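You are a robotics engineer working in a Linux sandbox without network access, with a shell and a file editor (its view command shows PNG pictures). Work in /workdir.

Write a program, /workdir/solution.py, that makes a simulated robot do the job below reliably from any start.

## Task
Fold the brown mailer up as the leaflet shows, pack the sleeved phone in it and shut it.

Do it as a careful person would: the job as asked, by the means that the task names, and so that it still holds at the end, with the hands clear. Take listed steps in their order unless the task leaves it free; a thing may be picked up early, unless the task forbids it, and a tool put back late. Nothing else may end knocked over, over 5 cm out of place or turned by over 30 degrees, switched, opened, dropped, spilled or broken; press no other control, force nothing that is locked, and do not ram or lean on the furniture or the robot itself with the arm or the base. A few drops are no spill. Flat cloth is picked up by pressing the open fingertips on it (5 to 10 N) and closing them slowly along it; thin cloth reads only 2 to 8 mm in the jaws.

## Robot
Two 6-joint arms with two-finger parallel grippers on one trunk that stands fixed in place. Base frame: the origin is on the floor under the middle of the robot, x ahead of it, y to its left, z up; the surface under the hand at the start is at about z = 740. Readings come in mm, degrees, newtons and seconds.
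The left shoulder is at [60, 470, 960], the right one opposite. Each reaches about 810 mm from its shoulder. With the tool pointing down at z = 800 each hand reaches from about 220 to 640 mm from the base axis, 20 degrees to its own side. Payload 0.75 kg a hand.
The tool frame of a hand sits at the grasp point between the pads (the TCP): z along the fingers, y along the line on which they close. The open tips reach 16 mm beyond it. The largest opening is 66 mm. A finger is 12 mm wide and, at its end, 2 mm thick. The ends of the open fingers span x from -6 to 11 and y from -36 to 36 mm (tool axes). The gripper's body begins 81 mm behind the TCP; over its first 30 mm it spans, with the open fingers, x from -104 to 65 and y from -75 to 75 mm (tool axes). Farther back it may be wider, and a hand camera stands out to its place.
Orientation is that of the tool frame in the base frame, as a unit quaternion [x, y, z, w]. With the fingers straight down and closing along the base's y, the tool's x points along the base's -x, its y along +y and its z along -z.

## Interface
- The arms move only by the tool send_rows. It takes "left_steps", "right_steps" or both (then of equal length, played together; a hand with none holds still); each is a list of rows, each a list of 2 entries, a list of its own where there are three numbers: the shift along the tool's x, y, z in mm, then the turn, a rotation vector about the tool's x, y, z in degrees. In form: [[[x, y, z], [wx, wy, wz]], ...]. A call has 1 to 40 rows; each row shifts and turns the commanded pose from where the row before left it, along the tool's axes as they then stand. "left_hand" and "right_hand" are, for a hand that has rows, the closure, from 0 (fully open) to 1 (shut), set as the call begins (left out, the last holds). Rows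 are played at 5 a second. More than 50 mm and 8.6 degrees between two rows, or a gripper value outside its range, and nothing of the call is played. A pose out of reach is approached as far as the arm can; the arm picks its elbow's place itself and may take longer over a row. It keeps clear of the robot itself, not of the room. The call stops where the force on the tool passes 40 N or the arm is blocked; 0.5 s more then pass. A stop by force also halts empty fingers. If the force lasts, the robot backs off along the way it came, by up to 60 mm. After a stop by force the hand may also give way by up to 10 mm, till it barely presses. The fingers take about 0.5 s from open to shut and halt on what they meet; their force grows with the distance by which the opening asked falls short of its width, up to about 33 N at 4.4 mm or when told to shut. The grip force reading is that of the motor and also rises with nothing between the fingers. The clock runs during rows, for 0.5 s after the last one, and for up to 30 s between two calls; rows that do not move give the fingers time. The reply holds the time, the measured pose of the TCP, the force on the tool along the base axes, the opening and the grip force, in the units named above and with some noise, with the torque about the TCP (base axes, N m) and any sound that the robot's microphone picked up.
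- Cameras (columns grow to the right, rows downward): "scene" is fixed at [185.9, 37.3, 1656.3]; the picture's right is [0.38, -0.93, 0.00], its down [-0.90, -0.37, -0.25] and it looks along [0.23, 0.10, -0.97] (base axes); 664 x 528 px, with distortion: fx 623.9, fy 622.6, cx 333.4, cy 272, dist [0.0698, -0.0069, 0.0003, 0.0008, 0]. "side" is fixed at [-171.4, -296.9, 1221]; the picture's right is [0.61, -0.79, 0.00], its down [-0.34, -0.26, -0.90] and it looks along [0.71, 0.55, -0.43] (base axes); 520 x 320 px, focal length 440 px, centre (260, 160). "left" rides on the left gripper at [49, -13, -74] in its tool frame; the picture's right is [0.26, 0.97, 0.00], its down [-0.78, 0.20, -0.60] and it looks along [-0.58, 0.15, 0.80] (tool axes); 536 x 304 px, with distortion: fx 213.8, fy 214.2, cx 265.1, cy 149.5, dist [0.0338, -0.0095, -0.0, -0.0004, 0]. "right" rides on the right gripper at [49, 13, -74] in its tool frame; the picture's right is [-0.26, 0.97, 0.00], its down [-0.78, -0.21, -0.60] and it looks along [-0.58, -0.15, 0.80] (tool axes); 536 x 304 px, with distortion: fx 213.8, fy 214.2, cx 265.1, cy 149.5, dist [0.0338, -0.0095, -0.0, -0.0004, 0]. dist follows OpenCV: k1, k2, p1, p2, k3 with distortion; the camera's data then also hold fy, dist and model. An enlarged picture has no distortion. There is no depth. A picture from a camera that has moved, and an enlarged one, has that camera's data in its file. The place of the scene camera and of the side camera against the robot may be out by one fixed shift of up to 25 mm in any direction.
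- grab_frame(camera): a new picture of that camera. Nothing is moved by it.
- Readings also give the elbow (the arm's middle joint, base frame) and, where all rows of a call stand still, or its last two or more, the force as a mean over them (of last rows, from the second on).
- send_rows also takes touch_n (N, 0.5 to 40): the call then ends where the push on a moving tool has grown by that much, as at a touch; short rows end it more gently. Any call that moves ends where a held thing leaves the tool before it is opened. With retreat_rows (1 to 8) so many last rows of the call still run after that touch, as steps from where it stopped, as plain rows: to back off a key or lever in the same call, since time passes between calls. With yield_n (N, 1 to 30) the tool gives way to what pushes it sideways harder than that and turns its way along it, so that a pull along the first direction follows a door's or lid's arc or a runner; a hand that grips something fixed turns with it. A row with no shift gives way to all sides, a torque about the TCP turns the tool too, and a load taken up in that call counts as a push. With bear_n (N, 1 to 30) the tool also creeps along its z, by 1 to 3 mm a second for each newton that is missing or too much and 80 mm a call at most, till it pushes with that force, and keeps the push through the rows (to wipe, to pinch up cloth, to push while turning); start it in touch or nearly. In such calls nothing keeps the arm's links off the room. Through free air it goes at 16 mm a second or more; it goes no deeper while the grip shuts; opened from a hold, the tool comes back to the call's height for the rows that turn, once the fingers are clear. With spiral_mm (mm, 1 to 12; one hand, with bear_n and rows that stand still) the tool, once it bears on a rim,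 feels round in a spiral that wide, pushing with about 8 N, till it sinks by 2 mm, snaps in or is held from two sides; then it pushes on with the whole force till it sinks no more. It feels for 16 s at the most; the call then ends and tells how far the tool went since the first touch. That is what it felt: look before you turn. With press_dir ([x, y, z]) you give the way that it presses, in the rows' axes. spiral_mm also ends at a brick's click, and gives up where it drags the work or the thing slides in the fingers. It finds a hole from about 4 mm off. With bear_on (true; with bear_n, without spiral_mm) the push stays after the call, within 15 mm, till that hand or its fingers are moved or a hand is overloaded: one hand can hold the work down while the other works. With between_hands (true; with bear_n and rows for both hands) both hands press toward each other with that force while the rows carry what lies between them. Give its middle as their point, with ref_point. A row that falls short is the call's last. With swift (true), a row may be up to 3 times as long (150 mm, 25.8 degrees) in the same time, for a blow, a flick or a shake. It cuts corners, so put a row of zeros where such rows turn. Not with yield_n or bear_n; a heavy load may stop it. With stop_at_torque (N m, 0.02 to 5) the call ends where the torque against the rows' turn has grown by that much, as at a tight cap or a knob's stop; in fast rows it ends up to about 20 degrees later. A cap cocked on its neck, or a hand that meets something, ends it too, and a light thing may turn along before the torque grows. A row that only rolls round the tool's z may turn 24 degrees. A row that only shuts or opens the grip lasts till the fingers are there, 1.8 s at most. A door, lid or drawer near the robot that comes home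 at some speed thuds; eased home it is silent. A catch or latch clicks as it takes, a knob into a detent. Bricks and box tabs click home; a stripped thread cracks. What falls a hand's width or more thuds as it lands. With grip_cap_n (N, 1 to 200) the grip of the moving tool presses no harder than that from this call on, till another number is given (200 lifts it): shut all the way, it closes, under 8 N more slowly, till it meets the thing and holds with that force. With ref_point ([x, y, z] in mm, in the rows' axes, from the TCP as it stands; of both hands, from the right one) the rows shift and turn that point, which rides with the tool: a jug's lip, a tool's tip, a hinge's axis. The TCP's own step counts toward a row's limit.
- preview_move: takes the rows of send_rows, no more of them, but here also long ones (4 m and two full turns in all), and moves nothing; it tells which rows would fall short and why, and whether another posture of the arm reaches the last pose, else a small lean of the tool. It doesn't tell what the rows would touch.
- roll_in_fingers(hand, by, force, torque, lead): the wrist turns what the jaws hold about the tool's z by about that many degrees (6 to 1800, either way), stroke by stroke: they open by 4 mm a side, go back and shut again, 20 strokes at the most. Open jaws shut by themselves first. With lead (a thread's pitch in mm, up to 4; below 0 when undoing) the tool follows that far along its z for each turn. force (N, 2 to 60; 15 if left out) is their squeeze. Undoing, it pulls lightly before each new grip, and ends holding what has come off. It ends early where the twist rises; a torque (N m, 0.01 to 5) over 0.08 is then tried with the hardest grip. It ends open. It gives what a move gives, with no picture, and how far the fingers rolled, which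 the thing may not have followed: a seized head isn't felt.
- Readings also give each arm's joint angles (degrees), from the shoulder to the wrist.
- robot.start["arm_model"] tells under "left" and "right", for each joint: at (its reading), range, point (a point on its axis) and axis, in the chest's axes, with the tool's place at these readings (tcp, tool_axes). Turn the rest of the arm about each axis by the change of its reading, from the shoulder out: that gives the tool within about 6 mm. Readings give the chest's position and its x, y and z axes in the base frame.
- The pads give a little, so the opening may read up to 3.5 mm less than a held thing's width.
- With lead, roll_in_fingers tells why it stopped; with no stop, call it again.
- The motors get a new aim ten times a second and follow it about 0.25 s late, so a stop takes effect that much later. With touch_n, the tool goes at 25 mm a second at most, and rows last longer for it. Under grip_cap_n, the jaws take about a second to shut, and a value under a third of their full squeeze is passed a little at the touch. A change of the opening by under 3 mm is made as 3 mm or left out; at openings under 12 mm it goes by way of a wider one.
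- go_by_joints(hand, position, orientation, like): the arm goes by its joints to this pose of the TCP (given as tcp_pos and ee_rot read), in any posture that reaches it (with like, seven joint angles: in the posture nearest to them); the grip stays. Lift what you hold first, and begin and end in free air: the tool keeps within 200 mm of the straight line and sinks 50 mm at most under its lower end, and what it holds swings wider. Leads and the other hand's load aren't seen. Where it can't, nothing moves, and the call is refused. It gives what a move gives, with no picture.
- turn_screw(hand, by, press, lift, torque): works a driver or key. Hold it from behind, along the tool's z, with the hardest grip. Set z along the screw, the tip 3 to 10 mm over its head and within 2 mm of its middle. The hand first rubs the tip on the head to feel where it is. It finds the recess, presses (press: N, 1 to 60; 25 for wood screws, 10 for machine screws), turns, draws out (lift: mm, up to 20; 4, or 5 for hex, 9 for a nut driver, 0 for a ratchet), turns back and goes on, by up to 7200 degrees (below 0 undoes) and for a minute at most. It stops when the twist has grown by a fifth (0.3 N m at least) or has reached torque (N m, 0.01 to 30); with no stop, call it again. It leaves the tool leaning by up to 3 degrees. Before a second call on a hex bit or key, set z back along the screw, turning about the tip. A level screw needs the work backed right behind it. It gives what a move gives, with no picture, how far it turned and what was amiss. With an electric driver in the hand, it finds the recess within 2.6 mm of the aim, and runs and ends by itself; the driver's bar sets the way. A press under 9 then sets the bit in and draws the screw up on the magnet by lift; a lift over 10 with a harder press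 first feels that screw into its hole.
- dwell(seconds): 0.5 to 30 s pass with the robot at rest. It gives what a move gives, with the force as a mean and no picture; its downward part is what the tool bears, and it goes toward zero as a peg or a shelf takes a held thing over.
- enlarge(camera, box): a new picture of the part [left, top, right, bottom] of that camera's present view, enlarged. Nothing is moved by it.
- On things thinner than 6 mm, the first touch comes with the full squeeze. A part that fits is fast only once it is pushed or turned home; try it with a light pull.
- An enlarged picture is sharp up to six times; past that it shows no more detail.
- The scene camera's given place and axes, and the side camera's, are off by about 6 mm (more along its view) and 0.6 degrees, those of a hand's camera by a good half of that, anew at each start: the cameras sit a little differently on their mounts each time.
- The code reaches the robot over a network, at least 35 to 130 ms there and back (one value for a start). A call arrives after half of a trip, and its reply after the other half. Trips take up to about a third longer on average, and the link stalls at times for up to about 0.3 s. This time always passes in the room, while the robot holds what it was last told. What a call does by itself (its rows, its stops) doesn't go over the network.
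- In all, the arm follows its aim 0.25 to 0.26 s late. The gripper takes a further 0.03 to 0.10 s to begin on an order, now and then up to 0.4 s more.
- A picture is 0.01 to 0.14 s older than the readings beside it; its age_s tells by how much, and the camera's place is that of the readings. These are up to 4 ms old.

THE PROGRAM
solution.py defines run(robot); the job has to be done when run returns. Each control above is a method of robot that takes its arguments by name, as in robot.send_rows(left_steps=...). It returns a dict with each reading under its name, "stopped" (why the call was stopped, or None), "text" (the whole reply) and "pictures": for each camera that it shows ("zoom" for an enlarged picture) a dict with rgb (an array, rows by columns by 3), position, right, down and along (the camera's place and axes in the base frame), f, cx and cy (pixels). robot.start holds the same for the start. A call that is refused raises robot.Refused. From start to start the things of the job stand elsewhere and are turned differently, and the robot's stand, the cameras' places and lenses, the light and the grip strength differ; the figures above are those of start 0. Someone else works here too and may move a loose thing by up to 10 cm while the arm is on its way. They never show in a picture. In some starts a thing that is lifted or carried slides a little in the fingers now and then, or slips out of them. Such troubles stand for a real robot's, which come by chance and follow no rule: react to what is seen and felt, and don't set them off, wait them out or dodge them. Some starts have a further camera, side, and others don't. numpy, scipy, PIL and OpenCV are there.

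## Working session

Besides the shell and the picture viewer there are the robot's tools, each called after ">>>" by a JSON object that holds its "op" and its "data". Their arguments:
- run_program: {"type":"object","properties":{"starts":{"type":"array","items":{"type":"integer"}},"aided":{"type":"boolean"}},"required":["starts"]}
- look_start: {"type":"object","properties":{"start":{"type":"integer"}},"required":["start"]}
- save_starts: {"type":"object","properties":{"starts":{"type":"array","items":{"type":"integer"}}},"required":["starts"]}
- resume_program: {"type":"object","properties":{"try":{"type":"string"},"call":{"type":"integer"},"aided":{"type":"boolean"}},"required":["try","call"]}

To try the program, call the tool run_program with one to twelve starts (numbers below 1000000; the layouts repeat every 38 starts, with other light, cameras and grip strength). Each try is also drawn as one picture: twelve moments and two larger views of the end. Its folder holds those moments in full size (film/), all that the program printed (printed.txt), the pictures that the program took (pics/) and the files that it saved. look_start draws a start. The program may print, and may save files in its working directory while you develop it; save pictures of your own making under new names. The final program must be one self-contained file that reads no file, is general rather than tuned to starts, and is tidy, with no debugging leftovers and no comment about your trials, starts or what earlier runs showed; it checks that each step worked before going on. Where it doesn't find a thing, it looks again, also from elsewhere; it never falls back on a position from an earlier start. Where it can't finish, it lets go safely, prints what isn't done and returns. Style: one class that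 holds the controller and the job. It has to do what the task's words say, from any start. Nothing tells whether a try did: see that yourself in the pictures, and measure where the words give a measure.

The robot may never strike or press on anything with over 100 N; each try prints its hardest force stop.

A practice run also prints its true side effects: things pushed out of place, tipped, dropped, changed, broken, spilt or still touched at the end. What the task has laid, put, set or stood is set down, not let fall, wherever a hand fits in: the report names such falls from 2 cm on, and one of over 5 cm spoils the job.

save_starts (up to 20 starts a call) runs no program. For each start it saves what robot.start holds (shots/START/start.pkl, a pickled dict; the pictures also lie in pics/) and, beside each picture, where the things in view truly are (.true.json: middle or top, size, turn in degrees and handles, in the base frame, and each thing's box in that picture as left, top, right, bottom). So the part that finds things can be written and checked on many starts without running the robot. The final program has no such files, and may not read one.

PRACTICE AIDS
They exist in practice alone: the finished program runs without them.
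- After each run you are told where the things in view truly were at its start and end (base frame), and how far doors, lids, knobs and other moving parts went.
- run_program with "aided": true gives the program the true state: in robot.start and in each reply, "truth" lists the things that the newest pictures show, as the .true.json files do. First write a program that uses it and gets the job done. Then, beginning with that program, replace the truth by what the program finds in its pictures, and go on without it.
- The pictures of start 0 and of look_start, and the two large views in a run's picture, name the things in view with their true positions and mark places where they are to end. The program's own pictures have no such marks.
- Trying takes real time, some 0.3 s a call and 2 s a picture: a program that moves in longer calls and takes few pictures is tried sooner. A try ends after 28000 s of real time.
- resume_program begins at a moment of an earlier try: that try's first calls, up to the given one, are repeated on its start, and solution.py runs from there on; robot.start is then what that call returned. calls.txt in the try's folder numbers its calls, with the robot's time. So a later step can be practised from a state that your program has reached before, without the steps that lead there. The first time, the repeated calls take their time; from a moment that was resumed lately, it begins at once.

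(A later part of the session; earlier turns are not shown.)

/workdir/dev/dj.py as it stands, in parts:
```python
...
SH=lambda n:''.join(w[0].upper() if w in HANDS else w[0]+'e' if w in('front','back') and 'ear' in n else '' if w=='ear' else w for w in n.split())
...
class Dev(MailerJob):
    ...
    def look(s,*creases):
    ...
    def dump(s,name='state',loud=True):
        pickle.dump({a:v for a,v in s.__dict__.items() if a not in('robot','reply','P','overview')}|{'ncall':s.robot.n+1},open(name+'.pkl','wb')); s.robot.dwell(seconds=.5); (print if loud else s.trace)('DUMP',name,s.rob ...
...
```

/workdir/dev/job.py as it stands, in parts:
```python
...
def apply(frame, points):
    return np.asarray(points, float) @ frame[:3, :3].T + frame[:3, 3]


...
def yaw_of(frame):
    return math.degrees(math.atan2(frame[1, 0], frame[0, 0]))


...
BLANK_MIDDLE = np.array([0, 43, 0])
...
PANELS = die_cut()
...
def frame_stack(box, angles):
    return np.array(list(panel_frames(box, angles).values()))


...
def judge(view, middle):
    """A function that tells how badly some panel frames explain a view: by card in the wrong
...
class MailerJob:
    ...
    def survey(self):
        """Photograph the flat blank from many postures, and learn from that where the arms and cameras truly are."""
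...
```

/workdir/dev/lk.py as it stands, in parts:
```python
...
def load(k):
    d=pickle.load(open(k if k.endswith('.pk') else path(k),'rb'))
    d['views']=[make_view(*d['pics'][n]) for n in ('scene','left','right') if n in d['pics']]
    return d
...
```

>>> {"op": "run_program", "data": {"starts": [61,62,63,64,65,66]}}

```text
start 61: the program ran to its end; ended at 1988 s after 1022 calls; force stops 0; side effects: none; picture: runs/096_start61/film.png
truly, at the start (base frame, mm): brown mailer middle [498.0, 254.0, 741.0], turned 36.0 degrees; sleeved phone middle [413.0, -52.0, 756.0], turned -148.0 degrees; brown mailer inside top [496.0, 257.0, 743.0], turned 36.0 degrees; blue parts tray middle [413.0, -52.0, 745.0], turned -148.0 degrees; brown mailer lid middle [410.0, 377.0, 741.0], turned to -0.0 degrees (shut 90.0, open 0.0); brown mailer back wall middle [454.0, 316.0, 741.0], turned to -0.0 degrees (shut 90.0, open 0.0); brown mailer left lid wing middle [330.0, 322.0, 741.0], turned to 0.0 degrees (shut 90.0, open 0.0); brown mailer tuck flap middle [369.0, 435.0, 741.0], turned to -0.0 degrees (shut 90.0, open 0.0); brown mailer left back ear middle [363.0, 249.0, 741.0], turned to 0.0 degrees (shut 90.0, open 0.0); brown mailer right lid wing middle [489.0, 435.0, 741.0], turned to 0.0 degrees (shut 90.0, open 0.0); brown mailer right back ear middle [547.0, 381.0, 741.0], turned to 0.0 degrees (shut 90.0, open 0.0); brown mailer left outer wall middle [404.0, 186.0, 741.0], turned to 0.0 degrees (shut 90.0, open 0.0); brown mailer left front ear middle [450.0, 127.0, 741.0], turned to -0.0 degrees (shut 90.0, open 0.0); brown mailer left inner wall middle [362.0, 157.0, 741.0], turned to 0.0 degrees (shut 90.0, open 0.0); brown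 mailer left wall top middle [383.0, 171.0, 741.0], turned to 0.0 degrees (shut 90.0, open 0.0); brown mailer right outer wall middle [593.0, 321.0, 741.0], turned to 0.0 degrees (shut 90.0, open 0.0)
truly, at the end (base frame, mm): brown mailer middle [374.0, 217.0, 741.0], turned -89.0 degrees; sleeved phone middle [384.0, 218.0, 755.0], turned -1.0 degrees; brown mailer inside top [378.0, 217.0, 743.0], turned -89.0 degrees; brown mailer left wall top middle [373.0, 308.0, 786.0], turned to 93.3 degrees (shut 90.0, open 0.0); brown mailer left front ear middle [342.0, 307.0, 763.0], turned to 89.4 degrees (shut 90.0, open 0.0); brown mailer front wall middle [320.0, 217.0, 764.0], turned to 89.4 degrees (shut 90.0, open 0.0); brown mailer tuck flap middle [323.0, 217.0, 763.0], turned to 87.9 degrees (shut 90.0, open 0.0); brown mailer left lid wing middle [373.0, 299.0, 768.0], turned to 91.3 degrees (shut 90.0, open 0.0); brown mailer left outer wall middle [373.0, 311.0, 764.0], turned to 89.4 degrees (shut 90.0, open 0.0); brown mailer left inner wall middle [373.0, 304.0, 764.0], turned to 85.8 degrees (shut 90.0, open 0.0); brown mailer lid middle [375.0, 217.0, 784.0], turned to 91.5 degrees (shut 90.0, open 0.0); brown mailer left back ear middle [404.0, 308.0, 762.0], turned to 89.5 degrees (shut 90.0, open 0.0); brown mailer right wall top middle [375.0, 127.0, 786.0], turned to 94.6 degrees (shut 90.0, open 0.0); brown mailer back wall middle [428.0, 218.0, 764.0], turned to 91.0 degrees (shut 90.0, open 0.0); brown mailer right front ear middle [344.0, 127.0, 763.0], turned to 89.4 degrees (shut 90.0, open 0.0); brown mailer right lid wing middle [374.0, 137.0, 768.0], turned to 97.7 degrees (shut 90.0, open 0.0)
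truly, parts that move: brown mailer lid turns from 90 (shut) to 0 (open) degrees: -0 at the start, -4 to 91.5 on the way, 91.5 at the end; brown mailer back wall turns from 90 (shut) to 0 (open) degrees: -0 at the start, -0.1 to 150.4 on the way, 91 at the end; brown mailer left lid wing turns from 90 (shut) to 0 (open) degrees: 0 at the start, 0 to 161 on the way, 91.3 at the end; brown mailer tuck flap turns from 90 (shut) to 0 (open) degrees: -0 at the start, -0.2 to 116.2 on the way, 87.9 at the end; brown mailer left back ear turns from 90 (shut) to 0 (open) degrees: 0 at the start, -37.1 to 148.2 on the way, 89.5 at the end; brown mailer right lid wing turns from 90 (shut) to 0 (open) degrees: 0 at the start, 0 to 168.5 on the way, 97.7 at the end; brown mailer right back ear turns from 90 (shut) to 0 (open) degrees: 0 at the start, -37.1 to 147.3 on the way, 89.5 at the end; brown mailer left outer wall turns from 90 (shut) to 0 (open) degrees: 0 at the start, -0.3 to 90.6 on the way, 89.4 at the end
lay the blank ready: once more
lay the blank ready: once more
lay the blank ready: once more
The phone is packed and the mailer is shut.

start 62: the program ran to its end; ended at 2012 s after 997 calls; force stops 0; side effects: none; picture: runs/096_start62/film.png
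truly, at the start (base frame, mm): brown mailer middle [408.0, 93.0, 741.0], turned -67.0 degrees; sleeved phone middle [487.0, -209.0, 756.0], turned 61.0 degrees; brown mailer inside top [412.0, 95.0, 743.0], turned -67.0 degrees; brown mailer left outer wall middle [363.0, 200.0, 741.0], turned to 0.0 degrees (shut 90.0, open 0.0); brown mailer left back ear middle [434.0, 226.0, 741.0], turned to 0.0 degrees (shut 90.0, open 0.0); brown mailer left wall top middle [353.0, 224.0, 741.0], turned to 0.0 degrees (shut 90.0, open 0.0); brown mailer left inner wall middle [344.0, 247.0, 741.0], turned to 0.0 degrees (shut 90.0, open 0.0); brown mailer left front ear middle [295.0, 169.0, 741.0], turned to -0.0 degrees (shut 90.0, open 0.0); brown mailer left lid wing middle [512.0, 242.0, 741.0], turned to 0.0 degrees (shut 90.0, open 0.0); brown mailer back wall middle [479.0, 122.0, 741.0], turned to -0.0 degrees (shut 90.0, open 0.0); brown mailer front wall middle [337.0, 64.0, 741.0], turned to 0.0 degrees (shut 90.0, open 0.0); brown mailer lid middle [548.0, 151.0, 741.0], turned to -0.0 degrees (shut 90.0, open 0.0); brown mailer tuck flap middle [614.0, 178.0, 741.0], turned to -0.0 degrees (shut 90.0, open 0.0); brown mailer right back ear middle [521.0, 18.0, 741.0], turned to 0.0 degrees (shut 90.0, open 0.0); brown mailer right outer wall middle [452.0, -14.0, 741.0], turned to 0.0 degrees (shut 90.0, open 0.0); brown mailer right lid wing middle [587.0, 62.0, 741.0], turned to 0.0 degrees (shut 90.0, open 0.0)
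truly, at the end (base frame, mm): brown mailer middle [366.0, 53.0, 741.0], turned -90.0 degrees; sleeved phone middle [375.0, 55.0, 755.0], turned -179.0 degrees; brown mailer inside top [370.0, 53.0, 743.0], turned -90.0 degrees; brown mailer left wall top middle [366.0, 143.0, 786.0], turned to 93.4 degrees (shut 90.0, open 0.0); brown mailer left front ear middle [335.0, 143.0, 763.0], turned to 89.4 degrees (shut 90.0, open 0.0); brown mailer left outer wall middle [366.0, 146.0, 764.0], turned to 89.4 degrees (shut 90.0, open 0.0); brown mailer left lid wing middle [366.0, 134.0, 768.0], turned to 92.9 degrees (shut 90.0, open 0.0); brown mailer left inner wall middle [366.0, 139.0, 764.0], turned to 85.7 degrees (shut 90.0, open 0.0); brown mailer left back ear middle [397.0, 143.0, 762.0], turned to 89.5 degrees (shut 90.0, open 0.0); brown mailer front wall middle [311.0, 53.0, 764.0], turned to 89.3 degrees (shut 90.0, open 0.0); brown mailer tuck flap middle [314.0, 53.0, 763.0], turned to 88.0 degrees (shut 90.0, open 0.0); brown mailer lid middle [366.0, 53.0, 784.0], turned to 91.4 degrees (shut 90.0, open 0.0); blue parts tray middle [487.0, -210.0, 745.0], turned 62.0 degrees; brown mailer right wall top middle [365.0, -38.0, 786.0], turned to 94.0 degrees (shut 90.0, open 0.0); brown mailer right front ear middle [334.0, -37.0, 763.0], turned to 89.4 degrees (shut 90.0, open 0.0); brown mailer right outer wall middle [365.0, -41.0, 764.0], turned to 89.4 degrees (shut 90.0, open 0.0)
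truly, parts that move: brown mailer left outer wall turns from 90 (shut) to 0 (open) degrees: 0 at the start, -0.2 to 90.6 on the way, 89.4 at the end; brown mailer left back ear turns from 90 (shut) to 0 (open) degrees: 0 at the start, -26.9 to 145.4 on the way, 89.5 at the end; brown mailer left wall top turns from 90 (shut) to 0 (open) degrees: 0 at the start, -0.5 to 98.7 on the way, 93.4 at the end; brown mailer left inner wall turns from 90 (shut) to 0 (open) degrees: 0 at the start, 0 to 109.2 on the way, 85.7 at the end; brown mailer left front ear turns from 90 (shut) to 0 (open) degrees: -0 at the start, -42 to 154.8 on the way, 89.4 at the end; brown mailer left lid wing turns from 90 (shut) to 0 (open) degrees: 0 at the start, 0 to 162.2 on the way, 92.9 at the end; brown mailer back wall turns from 90 (shut) to 0 (open) degrees: -0 at the start, -0.1 to 147.4 on the way, 91.1 at the end; brown mailer front wall turns from 90 (shut) to 0 (open) degrees: 0 at the start, -0.1 to 149.8 on the way, 89.3 at the end
lay the blank ready: once more
lift the tuck flap: once more
The phone is packed and the mailer is shut.

start 63: the program ran to its end; ended at 1928 s after 983 calls; force stops 0; side effects: none; picture: runs/096_start63/film.png
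truly, at the start (base frame, mm): brown mailer middle [374.0, 25.0, 741.0], turned -91.0 degrees; sleeved phone middle [375.0, -280.0, 756.0], turned -137.0 degrees; brown mailer inside top [378.0, 25.0, 743.0], turned -91.0 degrees; brown mailer left outer wall middle [377.0, 141.0, 741.0], turned to 0.0 degrees (shut 90.0, open 0.0); brown mailer left front ear middle [301.0, 140.0, 741.0], turned to -0.0 degrees (shut 90.0, open 0.0); brown mailer front wall middle [298.0, 27.0, 741.0], turned to 0.0 degrees (shut 90.0, open 0.0); brown mailer left wall top middle [377.0, 167.0, 741.0], turned to 0.0 degrees (shut 90.0, open 0.0); brown mailer left inner wall middle [378.0, 192.0, 741.0], turned to 0.0 degrees (shut 90.0, open 0.0); brown mailer left back ear middle [452.0, 136.0, 741.0], turned to 0.0 degrees (shut 90.0, open 0.0); brown mailer back wall middle [451.0, 23.0, 741.0], turned to -0.0 degrees (shut 90.0, open 0.0); brown mailer right outer wall middle [371.0, -91.0, 741.0], turned to 0.0 degrees (shut 90.0, open 0.0); brown mailer right front ear middle [296.0, -86.0, 741.0], turned to -0.0 degrees (shut 90.0, open 0.0); brown mailer left lid wing middle [530.0, 119.0, 741.0], turned to 0.0 degrees (shut 90.0, open 0.0); brown mailer lid middle [525.0, 21.0, 741.0], turned to -0.0 degrees (shut 90.0, open 0.0); blue parts tray middle [375.0, -280.0, 745.0], turned -137.0 degrees; brown mailer right back ear middle [446.0, -90.0, 741.0], turned to 0.0 degrees (shut 90.0, open 0.0)
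truly, at the end (base frame, mm): brown mailer middle [386.0, -16.0, 741.0], turned -90.0 degrees; sleeved phone middle [395.0, -11.0, 755.0], turned -2.0 degrees; brown mailer inside top [390.0, -16.0, 743.0], turned -90.0 degrees; blue parts tray middle [379.0, -278.0, 745.0], turned -136.0 degrees; brown mailer right wall top middle [386.0, -106.0, 786.0], turned to 94.5 degrees (shut 90.0, open 0.0); brown mailer right front ear middle [355.0, -106.0, 763.0], turned to 89.4 degrees (shut 90.0, open 0.0); brown mailer right outer wall middle [386.0, -109.0, 764.0], turned to 89.4 degrees (shut 90.0, open 0.0); brown mailer left wall top middle [386.0, 74.0, 786.0], turned to 91.3 degrees (shut 90.0, open 0.0); brown mailer left front ear middle [355.0, 74.0, 763.0], turned to 89.4 degrees (shut 90.0, open 0.0); brown mailer right inner wall middle [386.0, -102.0, 764.0], turned to 84.6 degrees (shut 90.0, open 0.0); brown mailer right lid wing middle [385.0, -96.0, 768.0], turned to 96.3 degrees (shut 90.0, open 0.0); brown mailer left outer wall middle [386.0, 78.0, 764.0], turned to 89.4 degrees (shut 90.0, open 0.0); brown mailer left inner wall middle [386.0, 71.0, 764.0], turned to 87.8 degrees (shut 90.0, open 0.0); brown mailer left lid wing middle [386.0, 66.0, 768.0], turned to 91.7 degrees (shut 90.0, open 0.0); brown mailer right back ear middle [416.0, -106.0, 762.0], turned to 89.5 degrees (shut 90.0, open 0.0); brown mailer left back ear middle [417.0, 74.0, 762.0], turned to 89.5 degrees (shut 90.0, open 0.0)
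truly, parts that move: brown mailer left outer wall turns from 90 (shut) to 0 (open) degrees: 0 at the start, -0.3 to 90.6 on the way, 89.4 at the end; brown mailer left front ear turns from 90 (shut) to 0 (open) degrees: -0 at the start, -36.5 to 152.2 on the way, 89.4 at the end; brown mailer front wall turns from 90 (shut) to 0 (open) degrees: 0 at the start, 0 to 148.4 on the way, 89.3 at the end; brown mailer left wall top turns from 90 (shut) to 0 (open) degrees: 0 at the start, -0.3 to 98.7 on the way, 91.3 at the end; brown mailer left inner wall turns from 90 (shut) to 0 (open) degrees: 0 at the start, 0 to 109.4 on the way, 87.8 at the end; brown mailer left back ear turns from 90 (shut) to 0 (open) degrees: 0 at the start, -21.4 to 149.1 on the way, 89.5 at the end; brown mailer back wall turns from 90 (shut) to 0 (open) degrees: -0 at the start, -0 to 145.5 on the way, 91.2 at the end; brown mailer right outer wall turns from 90 (shut) to 0 (open) degrees: 0 at the start, -0.3 to 90.6 on the way, 89.4 at the end
lay the blank ready: once more
lay the blank ready: once more
The phone is packed and the mailer is shut.

start 64: the program ran to its end; ended at 1868 s after 915 calls; force stops 0; side effects: none; picture: runs/096_start64/film.png
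truly, at the start (base frame, mm): brown mailer middle [388.0, 97.0, 741.0], turned 25.0 degrees; sleeved phone middle [386.0, -246.0, 756.0], turned -109.0 degrees; brown mailer inside top [386.0, 100.0, 743.0], turned 25.0 degrees; brown mailer right back ear middle [459.0, 212.0, 741.0], turned to 0.0 degrees (shut 90.0, open 0.0); brown mailer right lid wing middle [412.0, 277.0, 741.0], turned to 0.0 degrees (shut 90.0, open 0.0); brown mailer back wall middle [355.0, 166.0, 741.0], turned to -0.0 degrees (shut 90.0, open 0.0); brown mailer lid middle [324.0, 234.0, 741.0], turned to -0.0 degrees (shut 90.0, open 0.0); brown mailer right outer wall middle [493.0, 145.0, 741.0], turned to 0.0 degrees (shut 90.0, open 0.0); blue parts tray middle [386.0, -246.0, 745.0], turned -109.0 degrees; brown mailer right wall top middle [516.0, 156.0, 741.0], turned to 0.0 degrees (shut 90.0, open 0.0); brown mailer tuck flap middle [294.0, 299.0, 741.0], turned to -0.0 degrees (shut 90.0, open 0.0); brown mailer right inner wall middle [539.0, 167.0, 741.0], turned to 0.0 degrees (shut 90.0, open 0.0); brown mailer left lid wing middle [234.0, 195.0, 741.0], turned to 0.0 degrees (shut 90.0, open 0.0); brown mailer left back ear middle [253.0, 118.0, 741.0], turned to 0.0 degrees (shut 90.0, open 0.0); brown mailer right front ear middle [522.0, 76.0, 741.0], turned to -0.0 degrees (shut 90.0, open 0.0); brown mailer front wall middle [420.0, 28.0, 741.0], turned to 0.0 degrees (shut 90.0, open 0.0)
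truly, at the end (base frame, mm): brown mailer middle [363.0, -7.0, 741.0], turned -89.0 degrees; sleeved phone middle [371.0, -5.0, 755.0], turned 0.0 degrees; brown mailer inside top [367.0, -7.0, 743.0], turned -89.0 degrees; blue parts tray middle [388.0, -247.0, 745.0], turned -110.0 degrees; brown mailer right front ear middle [289.0, -108.0, 762.0], turned to -64.8 degrees (shut 90.0, open 0.0); brown mailer right wall top middle [365.0, -97.0, 786.0], turned to 93.7 degrees (shut 90.0, open 0.0); brown mailer left wall top middle [361.0, 83.0, 786.0], turned to 92.4 degrees (shut 90.0, open 0.0); brown mailer left front ear middle [330.0, 82.0, 764.0], turned to 89.4 degrees (shut 90.0, open 0.0); brown mailer right outer wall middle [365.0, -101.0, 764.0], turned to 89.3 degrees (shut 90.0, open 0.0); brown mailer left outer wall middle [361.0, 86.0, 764.0], turned to 89.4 degrees (shut 90.0, open 0.0); brown mailer right inner wall middle [365.0, -94.0, 764.0], turned to 85.4 degrees (shut 90.0, open 0.0); brown mailer right lid wing middle [364.0, -88.0, 768.0], turned to 92.6 degrees (shut 90.0, open 0.0); brown mailer left inner wall middle [362.0, 79.0, 764.0], turned to 86.7 degrees (shut 90.0, open 0.0); brown mailer left lid wing middle [361.0, 75.0, 768.0], turned to 88.5 degrees (shut 90.0, open 0.0); brown mailer right back ear middle [395.0, -97.0, 762.0], turned to 89.5 degrees (shut 90.0, open 0.0); brown mailer left back ear middle [392.0, 84.0, 762.0], turned to 89.5 degrees (shut 90.0, open 0.0)
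truly, parts that move: brown mailer right back ear turns from 90 (shut) to 0 (open) degrees: 0 at the start, -28 to 147.9 on the way, 89.5 at the end; brown mailer right lid wing turns from 90 (shut) to 0 (open) degrees: 0 at the start, 0 to 167.5 on the way, 92.6 at the end; brown mailer back wall turns from 90 (shut) to 0 (open) degrees: -0 at the start, -0 to 148.2 on the way, 91.6 at the end; brown mailer lid turns from 90 (shut) to 0 (open) degrees: -0 at the start, -4 to 90.9 on the way, 90.9 at the end; brown mailer right outer wall turns from 90 (shut) to 0 (open) degrees: 0 at the start, -0.3 to 90.6 on the way, 89.3 at the end; brown mailer right wall top turns from 90 (shut) to 0 (open) degrees: 0 at the start, -0.4 to 98.7 on the way, 93.7 at the end; brown mailer tuck flap turns from 90 (shut) to 0 (open) degrees: -0 at the start, -0 to 122 on the way, 88.5 at the end; brown mailer right inner wall turns from 90 (shut) to 0 (open) degrees: 0 at the start, 0 to 112.7 on the way, 85.4 at the end
lay the blank ready: once more
The phone is packed and the mailer is shut.

start 65: the program ran to its end; ended at 2058 s after 1024 calls; force stops 0; side effects: none; picture: runs/096_start65/film.png
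truly, at the start (base frame, mm): brown mailer middle [321.0, 95.0, 741.0], turned -106.0 degrees; sleeved phone middle [340.0, -228.0, 756.0], turned -127.0 degrees; brown mailer inside top [325.0, 94.0, 743.0], turned -106.0 degrees; brown mailer right back ear middle [363.0, -34.0, 741.0], turned to 0.0 degrees (shut 90.0, open 0.0); brown mailer right inner wall middle [276.0, -66.0, 741.0], turned to 0.0 degrees (shut 90.0, open 0.0); brown mailer right wall top middle [283.0, -42.0, 741.0], turned to 0.0 degrees (shut 90.0, open 0.0); brown mailer right outer wall middle [290.0, -17.0, 741.0], turned to 0.0 degrees (shut 90.0, open 0.0); brown mailer right lid wing middle [442.0, -41.0, 741.0], turned to 0.0 degrees (shut 90.0, open 0.0); blue parts tray middle [340.0, -228.0, 745.0], turned -127.0 degrees; brown mailer right front ear middle [218.0, 6.0, 741.0], turned to -0.0 degrees (shut 90.0, open 0.0); brown mailer back wall middle [395.0, 74.0, 741.0], turned to -0.0 degrees (shut 90.0, open 0.0); brown mailer lid middle [467.0, 54.0, 741.0], turned to -0.0 degrees (shut 90.0, open 0.0); brown mailer left outer wall middle [352.0, 206.0, 741.0], turned to 0.0 degrees (shut 90.0, open 0.0); brown mailer front wall middle [248.0, 115.0, 741.0], turned to 0.0 degrees (shut 90.0, open 0.0); brown mailer left back ear middle [424.0, 183.0, 741.0], turned to 0.0 degrees (shut 90.0, open 0.0); brown mailer left wall top middle [359.0, 231.0, 741.0], turned to 0.0 degrees (shut 90.0, open 0.0)
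truly, at the end (base frame, mm): brown mailer middle [378.0, 37.0, 741.0], turned -89.0 degrees; sleeved phone middle [388.0, 38.0, 755.0], turned 0.0 degrees; brown mailer inside top [382.0, 37.0, 743.0], turned -89.0 degrees; blue parts tray middle [342.0, -227.0, 745.0], turned -126.0 degrees; brown mailer left wall top middle [377.0, 128.0, 786.0], turned to 93.2 degrees (shut 90.0, open 0.0); brown mailer left front ear middle [346.0, 127.0, 763.0], turned to 89.4 degrees (shut 90.0, open 0.0); brown mailer left outer wall middle [377.0, 131.0, 764.0], turned to 89.4 degrees (shut 90.0, open 0.0); brown mailer left inner wall middle [377.0, 124.0, 764.0], turned to 85.8 degrees (shut 90.0, open 0.0); brown mailer left lid wing middle [377.0, 118.0, 768.0], turned to 95.1 degrees (shut 90.0, open 0.0); brown mailer left back ear middle [408.0, 128.0, 762.0], turned to 89.5 degrees (shut 90.0, open 0.0); brown mailer right wall top middle [379.0, -53.0, 786.0], turned to 94.2 degrees (shut 90.0, open 0.0); brown mailer right front ear middle [348.0, -53.0, 763.0], turned to 89.4 degrees (shut 90.0, open 0.0); brown mailer front wall middle [324.0, 37.0, 764.0], turned to 89.2 degrees (shut 90.0, open 0.0); brown mailer tuck flap middle [327.0, 37.0, 763.0], turned to 88.1 degrees (shut 90.0, open 0.0); brown mailer right outer wall middle [379.0, -56.0, 764.0], turned to 89.4 degrees (shut 90.0, open 0.0); brown mailer lid middle [379.0, 37.0, 784.0], turned to 91.3 degrees (shut 90.0, open 0.0)
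truly, parts that move: brown mailer right back ear turns from 90 (shut) to 0 (open) degrees: 0 at the start, -24.8 to 150.2 on the way, 89.5 at the end; brown mailer right inner wall turns from 90 (shut) to 0 (open) degrees: 0 at the start, 0 to 109.7 on the way, 84.9 at the end; brown mailer right wall top turns from 90 (shut) to 0 (open) degrees: 0 at the start, -0.1 to 98.3 on the way, 94.2 at the end; brown mailer right outer wall turns from 90 (shut) to 0 (open) degrees: 0 at the start, -0.3 to 90.6 on the way, 89.4 at the end; brown mailer right lid wing turns from 90 (shut) to 0 (open) degrees: 0 at the start, 0 to 165.6 on the way, 93.9 at the end; brown mailer right front ear turns from 90 (shut) to 0 (open) degrees: -0 at the start, -52.3 to 146.6 on the way, 89.4 at the end; brown mailer back wall turns from 90 (shut) to 0 (open) degrees: -0 at the start, -0.1 to 146.7 on the way, 91.2 at the end; brown mailer lid turns from 90 (shut) to 0 (open) degrees: -0 at the start, -4.9 to 91.3 on the way, 91.3 at the end
lay the blank ready: once more
lay the blank ready: once more
lift the tuck flap: once more
The phone is packed and the mailer is shut.

start 66: the program ran to its end; ended at 1981 s after 1024 calls; force stops 0; side effects: none; picture: runs/096_start66/film.png
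truly, at the start (base frame, mm): brown mailer middle [325.0, 264.0, 741.0], turned -98.0 degrees; sleeved phone middle [348.0, -41.0, 756.0], turned -91.0 degrees; brown mailer inside top [329.0, 264.0, 743.0], turned -98.0 degrees; brown mailer right inner wall middle [300.0, 99.0, 741.0], turned to 0.0 degrees (shut 90.0, open 0.0); blue parts tray middle [348.0, -41.0, 745.0], turned -91.0 degrees; brown mailer right wall top middle [304.0, 124.0, 741.0], turned to 0.0 degrees (shut 90.0, open 0.0); brown mailer right outer wall middle [308.0, 150.0, 741.0], turned to 0.0 degrees (shut 90.0, open 0.0); brown mailer right front ear middle [234.0, 164.0, 741.0], turned to -0.0 degrees (shut 90.0, open 0.0); brown mailer right back ear middle [382.0, 141.0, 741.0], turned to 0.0 degrees (shut 90.0, open 0.0); brown mailer right lid wing middle [462.0, 145.0, 741.0], turned to 0.0 degrees (shut 90.0, open 0.0); brown mailer left inner wall middle [349.0, 430.0, 741.0], turned to 0.0 degrees (shut 90.0, open 0.0); brown mailer left wall top middle [346.0, 405.0, 741.0], turned to 0.0 degrees (shut 90.0, open 0.0); brown mailer left outer wall middle [342.0, 379.0, 741.0], turned to 0.0 degrees (shut 90.0, open 0.0); brown mailer left front ear middle [267.0, 387.0, 741.0], turned to -0.0 degrees (shut 90.0, open 0.0); brown mailer left back ear middle [416.0, 365.0, 741.0], turned to 0.0 degrees (shut 90.0, open 0.0); brown mailer front wall middle [249.0, 276.0, 741.0], turned to 0.0 degrees (shut 90.0, open 0.0)
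truly, at the end (base frame, mm): brown mailer middle [378.0, 182.0, 741.0], turned -88.0 degrees; sleeved phone middle [387.0, 183.0, 755.0], turned 1.0 degrees; brown mailer inside top [382.0, 182.0, 743.0], turned -88.0 degrees; brown mailer left wall top middle [375.0, 272.0, 787.0], turned to 90.3 degrees (shut 90.0, open 0.0); brown mailer left front ear middle [344.0, 271.0, 763.0], turned to 89.4 degrees (shut 90.0, open 0.0); brown mailer left lid wing middle [374.0, 263.0, 768.0], turned to 92.4 degrees (shut 90.0, open 0.0); brown mailer left outer wall middle [375.0, 275.0, 764.0], turned to 89.4 degrees (shut 90.0, open 0.0); brown mailer left inner wall middle [375.0, 268.0, 764.0], turned to 88.8 degrees (shut 90.0, open 0.0); brown mailer front wall middle [323.0, 180.0, 764.0], turned to 89.4 degrees (shut 90.0, open 0.0); brown mailer tuck flap middle [327.0, 180.0, 763.0], turned to 87.9 degrees (shut 90.0, open 0.0); brown mailer lid middle [378.0, 182.0, 784.0], turned to 91.5 degrees (shut 90.0, open 0.0); brown mailer left back ear middle [405.0, 273.0, 762.0], turned to 89.5 degrees (shut 90.0, open 0.0); brown mailer back wall middle [431.0, 184.0, 764.0], turned to 91.0 degrees (shut 90.0, open 0.0); brown mailer right wall top middle [381.0, 92.0, 786.0], turned to 94.4 degrees (shut 90.0, open 0.0); brown mailer right front ear middle [350.0, 91.0, 763.0], turned to 89.4 degrees (shut 90.0, open 0.0); brown mailer right lid wing middle [380.0, 100.0, 768.0], turned to 91.7 degrees (shut 90.0, open 0.0)
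truly, parts that move: brown mailer right inner wall turns from 90 (shut) to 0 (open) degrees: 0 at the start, 0 to 108.9 on the way, 84.7 at the end; brown mailer right wall top turns from 90 (shut) to 0 (open) degrees: 0 at the start, -0.4 to 98.9 on the way, 94.4 at the end; brown mailer right outer wall turns from 90 (shut) to 0 (open) degrees: 0 at the start, -0.3 to 90.6 on the way, 89.4 at the end; brown mailer right front ear turns from 90 (shut) to 0 (open) degrees: -0 at the start, -35 to 147.8 on the way, 89.4 at the end; brown mailer right back ear turns from 90 (shut) to 0 (open) degrees: 0 at the start, -25.6 to 147.1 on the way, 89.5 at the end; brown mailer right lid wing turns from 90 (shut) to 0 (open) degrees: 0 at the start, 0 to 165.4 on the way, 91.7 at the end; brown mailer left inner wall turns from 90 (shut) to 0 (open) degrees: 0 at the start, -0.2 to 109.9 on the way, 88.8 at the end; brown mailer left wall top turns from 90 (shut) to 0 (open) degrees: 0 at the start, 0 to 99.2 on the way, 90.3 at the end
lay the blank ready: once more
lay the blank ready: once more
lay the blank ready: once more
The phone is packed and the mailer is shut.
```

View /workdir/runs/096_start64/film.png

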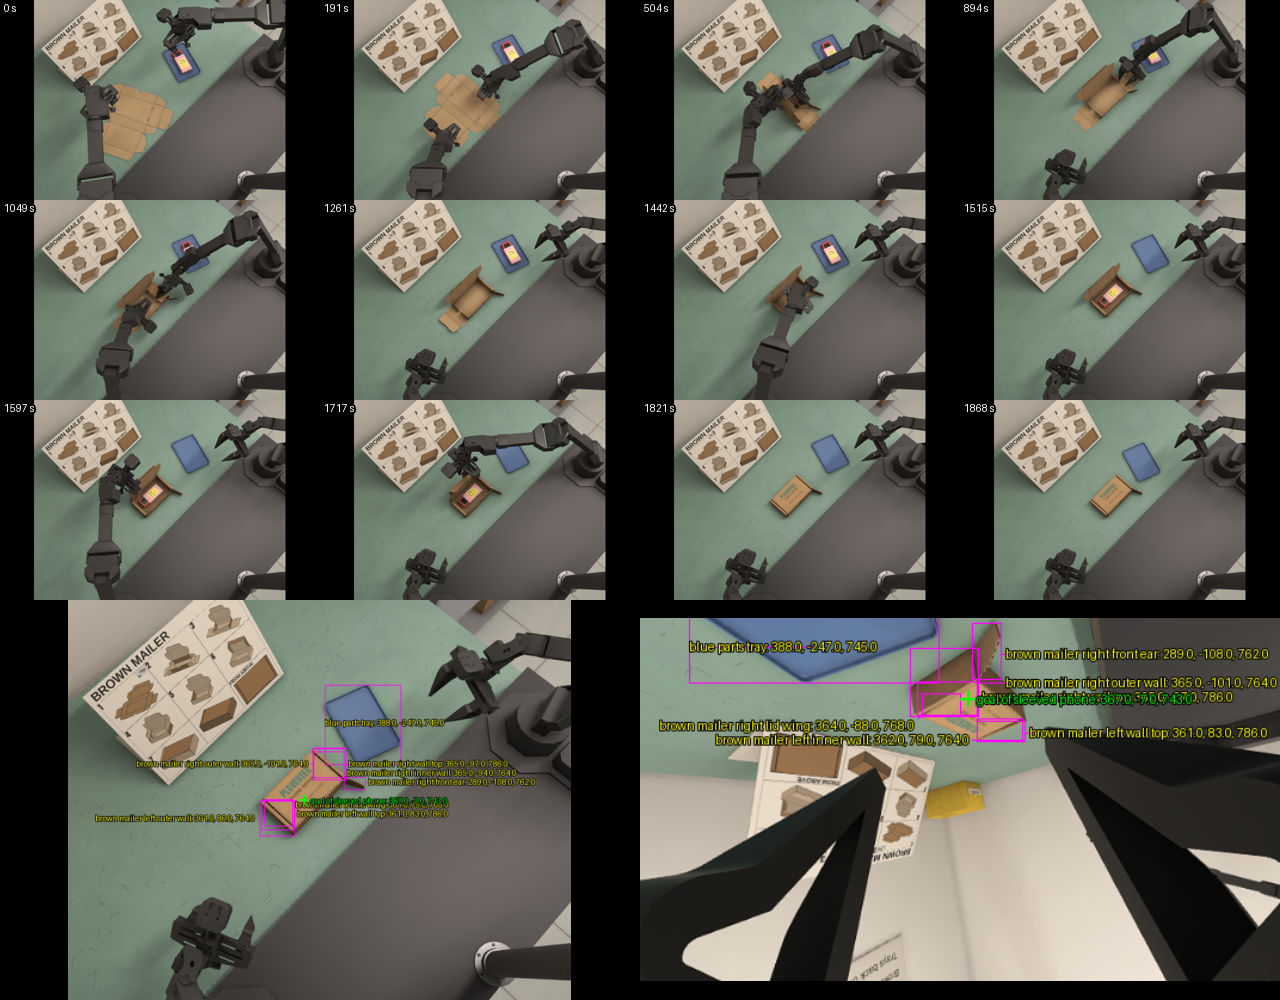

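```bash
cd /workdir; ls runs/096_start64/pics/*.png | sed 's/.*\///' | sort -n | tr '\n' ' '
```

```text
000_left.png 000_right.png 000_scene.png 000_side.png 003_scene.png 006_left.png 010_left.png 013_left.png 017_left.png 021_left.png 024_left.png 028_left.png 034_right.png 038_right.png 042_right.png 045_right.png 049_right.png 053_right.png 057_right.png 062_scene.png 063_scene.png 064_scene.png 068_right.png 071_scene.png 075_scene.png 086_scene.png 089_right.png 093_scene.png 096_scene.png 121_scene.png 124_scene.png 147_scene.png 148_scene.png 151_left.png 154_left.png 158_left.png 161_left.png 164_left.png 168_left.png 171_left.png 177_right.png 180_right.png 183_right.png 187_right.png 190_right.png 193_right.png 197_right.png 200_scene.png 203_scene.png 226_scene.png 227_zoom.png 228_zoom.png 231_scene.png 255_scene.png 256_zoom.png 257_zoom.png 260_scene.png 291_scene.png 292_zoom.png 293_zoom.png 296_scene.png 327_scene.png 328_zoom.png 329_zoom.png 332_scene.png 341_scene.png 342_zoom.png 343_zoom.png 346_scene.png 386_scene.png 387_zoom.png 388_zoom.png 391_scene.png 400_scene.png 401_zoom.png 402_zoom.png 405_scene.png 432_scene.png 433_zoom.png 434_zoom.png 437_scene.png 464_scene.png 465_zoom.png 466_zoom.png 469_scene.png 494_scene.png 495_zoom.png 496_zoom.png 499_scene.png 508_scene.png 509_zoom.png 510_zoom.png 513_scene.png 534_scene.png 535_zoom.png 536_zoom.png 539_scene.png 573_scene.png 574_zoom.png 575_zoom.png 578_scene.png 624_scene.png 625_zoom.png 626_zoom.png 629_scene.png 638_scene.png 639_zoom.png 640_zoom.png 643_scene.png 663_scene.png 664_zoom.png 665_zoom.png 668_scene.png 702_scene.png 703_zoom.png 704_zoom.png 707_scene.png 745_scene.png 746_zoom.png 747_zoom.png 748_scene.png 751_scene.png 760_scene.png 761_zoom.png 762_zoom.png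 763_scene.png 766_right.png 771_scene.png 791_scene.png 792_zoom.png 793_zoom.png 794_scene.png 797_scene.png 824_scene.png 825_zoom.png 826_zoom.png 829_scene.png 856_scene.png 857_zoom.png 858_zoom.png 859_scene.png 860_zoom.png 861_zoom.png 864_scene.png 875_scene.png 876_zoom.png 877_zoom.png 880_scene.png 895_scene.png 896_zoom.png 897_zoom.png 900_scene.png 907_scene.png 908_zoom.png 935_scene.png 936_zoom.png 937_zoom.png 938_scene.png 941_right.png 946_scene.png 955_scene.png 958_right.png 
```

```bash
cd /workdir; cat > dev/mont.py <<'E'
import sys,cv2,numpy as np,glob
run=glob.glob(f'/workdir/runs/{sys.argv[1]}*')[0]; rows=[]
for n in map(int,sys.argv[2:]):
    a=cv2.imread(f'{run}/pics/{n:03}_scene.png'); a=cv2.resize(a[110:400,130:500],(440,345))
    z=[cv2.resize(cv2.imread(f),(440,345),interpolation=cv2.INTER_AREA) for k in (1,2) for f in glob.glob(f'{run}/pics/{n+k:03}_zoom.png')]
    rows.append(np.hstack([a]+z+[a*0]*(2-len(z))))
cv2.imwrite('/workdir/v.png',np.vstack(rows))
E
python3 dev/mont.py 096_start64 291 341 432
```

```text
(no output)
```

View /workdir/v.png

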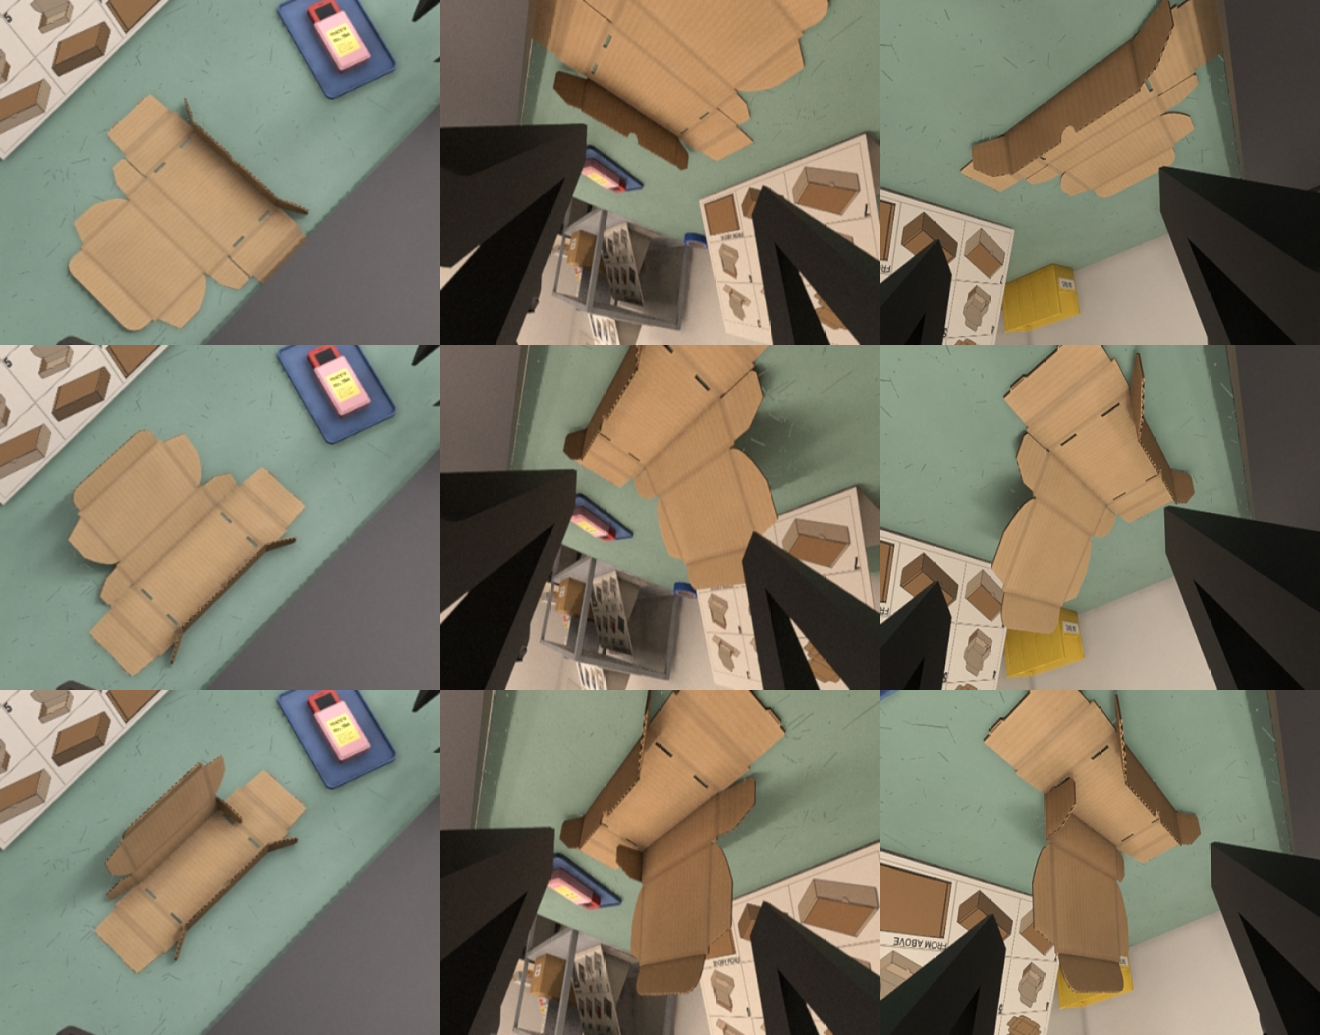

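```bash
cd /workdir/dev; cat t6.py lk.py; ls ../runs/*/look01.pk | wc -l; ls ../runs/*/look*.pk | wc -l; ls -d ../runs/*/look01.pk; cat ../runs/096_start64/pics/292_zoom.json | head -c 600
```

```text
"""offline look test: t6.py glob [extra creases]"""
from lk import *
import sys,time
class O(MailerJob):
    def __init__(s,d):
        s.box,s.angle=d['old'][0],dict(d['old'][1]); s.V=dict(zip([n for n in ('scene','left','right') if n in d['pics']],d['views'])); s.gate={h:None if h in s.V else 1 for h in HANDS}; s.n=0
        s.fixed={'base'}|{n for n,a in s.angle.items() if a==90}
    def view(s,n): s.n+=1; return s.V[n]
    def close_view(s,h,*a): return s.V[h]
if __name__=='__main__':
  for f in sorted(glob.glob(f'/workdir/runs/{sys.argv[1]}.pk')):
    d=load(f); o=O(d); t=time.time(); cr=d['creases']+tuple(sys.argv[2:])
    try: o.look(*cr)
    except Trouble: print('FAIL',end=' ')
    b=d['box']; a={k:d['angle'][k] for k in d['fresh']}
    print(f[-22:-19],f[-12:-10],f[-5:-3],f'n{o.n} {o.share:.2f} e{apply(inv(b),o.box[:3,3])[:2]} {wrap(yaw_of(o.box)-yaw_of(b)):.1f}',
      ' '.join(f"{SH(k)} {v:.0f}"+(f'/{a[k]:.0f}' if k in a else '') for k,v in o.angle.items() if k in cr or abs(v-a.get(k,v))>5),f't{time.time()-t:.0f}')
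from dj import *
def path(k):
    r,n=k.rsplit('_',1); return glob.glob(f'/workdir/runs/{r.replace("_","_start")}*/look{int(n):02}.pk')[0]
def load(k):
    d=pickle.load(open(k if k.endswith('.pk') else path(k),'rb'))
    d['views']=[make_view(*d['pics'][n]) for n in ('scene','left','right') if n in d['pics']]
    return d
def tile(d,box=None,ang=None,cams=None,size=(480,384),draw=True,kinds=False):
    out=[]; box=d['box'] if box is None else box; ang=ang or d['angle']
    for i,(v,n) in enumerate(zip(d['views'],d['pics'])):
        fr=v.frame if cams is None else cams[i]
        im=np.clip(v.rgb,0,255).astype(np.uint8)[...,::-1]
        if kinds: im=np.array([(90,90,90),(90,150,90),(40,90,160),(230,230,230),(200,100,0),(200,150,255),(0,0,255),(0,255,255),(255,0,255)],np.uint8)[v.kinds]
        P=np.vstack(mailer_solids(ang)); px=project(v,apply(box,P),fr); px=px[px[:,0]>-999]; lo,hi=px.min(0),px.max(0); c=(lo+hi)/2; sc=min(size[0]/(hi-lo)[0],size[1]/(hi-lo)[1])/1.15
        M=np.array([[sc,0,size[0]/2-sc*c[0]],[0,sc,size[1]/2-sc*c[1]]]); im=cv2.warpAffine(im,M,size,flags=cv2.INTER_AREA)
        if draw:
            _,_,p,_,inner=contour(v,fr,frame_stack(box,ang))
            for q,k in zip(p@M[:,:2].T+M[:,2],inner): cv2.circle(im,tuple(np.int32(q*16+8)),12,(255,255,0) if k else (0,0,255),-1,cv2.LINE_AA,4)
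        out.append(im)
    out+=[out[0]*0]*(3-len(out))
    return np.hstack(out)
if __name__=='__main__':
    import sys
    ks=[a for a in sys.argv[1:] if a not in('k','n')]; cv2.imwrite('/tmp/o.png',np.vstack([tile(load(k),kinds='k' in sys.argv,draw='n' not in sys.argv) for k in ks]))
27
637
../runs/055_start40/look01.pk
../runs/057_start40/look01.pk
../runs/059_start40/look01.pk
../runs/060_start40/look01.pk
../runs/062_start40/look01.pk
../runs/065_start40/look01.pk
../runs/067_start41/look01.pk
../runs/077_start41/look01.pk
../runs/082_start42/look01.pk
../runs/083_start43/look01.pk
../runs/083_start44/look01.pk
../runs/083_start45/look01.pk
../runs/086_start47/look01.pk
../runs/086_start48/look01.pk
../runs/086_start49/look01.pk
../runs/086_start50/look01.pk
../runs/092_start51/look01.pk
../runs/092_start52/look01.pk
../runs/092_start53/look01.pk
../runs/092_start54/look01.pk
../runs/093_start54/look01.pk
../runs/094_start55/look01.pk
../runs/094_start56/look01.pk
../runs/094_start57/look01.pk
../runs/094_start58/look01.pk
../runs/094_start59/look01.pk
../runs/094_start60/look01.pk
{"position": [193.5, 383.2, 983.0], "right": [0.8253, 0.5433, -0.154], "down": [0.2107, -0.0431, 0.9766], "along": [0.5239, -0.8384, -0.1501], "f": 318.8, "cx": 277.2, "cy": 219.3, "age_s": 0.044}
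```

```bash
cd /workdir/dev; cat > t11.py <<'E'
"""scan each loose crease around the truth: margin of the best far alternative"""
from lk import *
import sys,collections,time
R=collections.defaultdict(list)
fs=sorted(glob.glob('/workdir/runs/09[24]_start*/look*.pk'))[int(sys.argv[1])::2]
for f in fs:
    d=load(f); box=d['box']; A=d['angle']; fixed={'base'}|{n for n,a in d['old'][1].items() if a==90}
    J=[judge(v,apply(box,BLANK_MIDDLE+(0,0,40))) for v in d['views']]
    cost=lambda a:sum(j(frame_stack(box,a)) for j in J)
    c0=cost(A)
    for n in PANELS:
        if n in fixed: continue
        alts=[a for a in range(-60,131,10) if abs(a-A[n])>28]
        c=[cost({**A,n:a})-c0 for a in alts]; k=np.argmin(c)
        R[n].append((c[k],alts[k],A[n],f[-22:-19]+'_'+f[-12:-10]+'_'+f[-5:-3],len(J),c0))
pickle.dump(dict(R),open(f'/tmp/scan{sys.argv[1]}.pk','wb'))
E
export OMP_NUM_THREADS=1 OPENBLAS_NUM_THREADS=1; time (python3 t11.py 0 & sleep 1; python3 t11.py 1; wait)
cat > t12.py <<'E'
import pickle,numpy as np
R=[pickle.load(open(f'/tmp/scan{i}.pk','rb')) for i in (0,1)]
for n in R[0]:
    L=sorted(R[0][n]+R[1][n]); m=np.array([l[0] for l in L])
    print(f'{n:16}',len(L),np.percentile(m,(0,1,5,25,50)).round(),[(round(l[0]),l[1],round(l[2]),l[3],l[4]) for l in L[:3]])
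print(np.percentile([l[5] for l in L],(5,50,95)))
E
python3 t12.py
```

```text
front            311 [  3.  11.  19.  51. 121.] [(3, 120, 90, '/09_54_32', 3), (9, 120, 90, '/09_53_29', 3), (11, 120, 90, '/09_52_26', 3)]
back             311 [ 256.  308.  414. 1035. 1474.] [(256, 120, 91, '/09_54_37', 3), (291, 120, 91, '/09_53_33', 3), (292, 120, 91, '/09_52_30', 3)]
lid              311 [ 45.  49.  77. 622. 977.] [(45, 120, 92, '/09_57_30', 3), (48, 120, 92, '/09_54_37', 3), (48, 120, 92, '/09_52_30', 3)]
tuck             311 [-35.  -5.   0.  56. 116.] [(-35, 50, 16, '/09_59_15', 3), (-23, 130, 52, '/09_55_26', 3), (-22, 40, 9, '/09_53_25', 3)]
left outer       205 [-76. -54.  50. 123. 159.] [(-76, -60, 0, '/09_57_02', 3), (-61, 60, 0, '/09_57_04', 3), (-54, -50, 0, '/09_57_01', 3)]
left top         205 [-233. -210.  -63.   10.   56.] [(-233, 100, 0, '/09_57_02', 3), (-215, 100, 0, '/09_57_01', 3), (-210, 100, 0, '/09_57_04', 3)]
left inner       205 [-224. -203.  -82.   -3.   43.] [(-224, 110, 0, '/09_57_02', 3), (-204, 110, 0, '/09_57_04', 3), (-203, 110, 0, '/09_57_01', 3)]
left front ear   205 [-1. -1.  1. 15. 28.] [(-1, 120, 89, '/09_55_19', 3), (-1, 120, 89, '/09_57_19', 3), (-1, 120, 89, '/09_53_22', 3)]
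left back ear    205 [-10.  -8.  -3.  29.  35.] [(-10, 130, 90, '/09_54_26', 3), (-8, 130, 89, '/09_53_22', 3), (-8, 130, 90, '/09_51_22', 3)]
left wing        311 [-5. -1.  0. 14. 36.] [(-5, 60, 89, '/09_60_27', 3), (-5, 60, 89, '/09_60_28', 2), (-1, 60, 93, '/09_54_35', 2)]
right outer      165 [ -5.  17.  46. 174. 219.] [(-5, 130, 89, '/09_54_22', 3), (12, 120, 90, '/09_57_15', 3), (20, 120, 89, '/09_53_18', 3)]
right top        165 [-20.  -5.  29.  74.  94.] [(-20, 130, 94, '/09_57_15', 3), (-8, 120, 88, '/09_54_22', 3), (-3, 120, 85, '/09_59_15', 3)]
right inner      165 [-17.  -3.  20.  60.  79.] [(-17, 70, 33, '/09_57_15', 3), (-8, 70, 39, '/09_54_22', 3), (0, 80, 45, '/09_59_15', 3)]
right front ear  165 [-6. -2. -0. 18. 28.] [(-6, 120, 89, '/09_59_14', 3), (-2, 120, 89, '/09_59_15', 3), (-2, 130, 89, '/09_54_22', 3)]
right back ear   165 [-3. -2. -0. 28. 35.] [(-3, 120, 85, '/09_59_15', 3), (-3, 120, 84, '/09_54_22', 3), (-2, 120, 83, '/09_57_15', 3)]
right wing       311 [-1. -0.  0. 32. 52.] [(-1, 130, 97, '/09_55_29', 3), (-1, 130, 94, '/09_60_30', 3), (-1, 130, 95, '/09_57_30', 3)]
[ 651.01238328 1036.02314813 1486.07619445]
real	2m17.803s
user	4m24.197s
sys	0m2.113s
```

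```bash
cd /workdir/dev; cat > replay.py <<'E'
"""replay the pictures of an unaided run through the program's own perception (motions are no-ops)"""
from dj import *
import sys
class Bot:
    Refused=KeyError
    def __init__(s,run):
        s.dir=glob.glob(f'/workdir/runs/{run}*')[0]; s.files=sorted(glob.glob(s.dir+'/pics/*.png'),key=lambda f:int(f.split('/')[-1].split('_')[0]))
        s.start=dict(pickle.load(open('/workdir/shots/0/start.pkl','rb')))
        s.start['pictures']={f.split('_')[-1][:-4]:s.pic(f) for f in s.files if '/000_' in f}; s.files=[f for f in s.files if '/000_' not in f]
    def pic(s,f): return {**json.load(open(f[:-3]+'json')),'rgb':cv2.imread(f)[...,::-1].copy()}
    def next(s,key):
        while not s.files[0].endswith(key+'.png'): print('skip',s.files.pop(0)[-14:])
        s.last=s.files.pop(0); return {'pictures':{key:s.pic(s.last)}}
    def grab_frame(s,camera): return s.next(camera)
    def enlarge(s,camera,box): return s.next('zoom')
    def seek(s,n): s.files=[f for f in s.files if int(f.split('/')[-1].split('_')[0])>=n]
class Replay(MailerJob):
    def note(s,*a): pass
    def dbg(s,*a,**k): pass
    def swing(s,*a,**k): pass
    stay=leave=jump=swing
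    def close_view(s,hand,*a): return s.take(hand,s.robot.enlarge(hand,0),'zoom')
    def take(s,n,r,k):
        v=super().take(n,r,k); s.__dict__.setdefault('P',{})[n]=(r['pictures'][k],v.frame); return v
    def show(s,*c):
        s.P={}; old=(s.box,dict(s.angle)); s.look(*c); print(s.robot.last[-12:],round(s.share,2),s.box[:2,3].round(),round(yaw_of(s.box)),{SH(k):round(v) for k,v in s.angle.items() if abs(v)>2})
        return dict(pics=s.P,old=old,creases=c,box=s.box,angle=dict(s.angle),fresh=[])
E
cat > t13.py <<'E'
from replay import *
j=Replay(Bot('096_start64')); j.survey(); j.robot.seek(148); j.survey(); print(j.box[:2,3])
j.robot.seek(226); j.show('front'); j.robot.seek(255); j.show('tuck'); j.robot.seek(291); d=j.show('front','left front ear','right front ear')
pickle.dump(d,open('/tmp/fail64.pk','wb'))
E
python3 t13.py
```

```text
[342.2  18.5]
228_zoom.png 1.0 [343.  25.] 0 {'front': 13}
257_zoom.png 1.0 [343.  22.] 0 {'front': 13, 'tuck': 13}
293_zoom.png 0.98 [346.  19.] 0 {'front': 93, 'tuck': 13, 'Lfe': -28, 'Rfe': 98}
```

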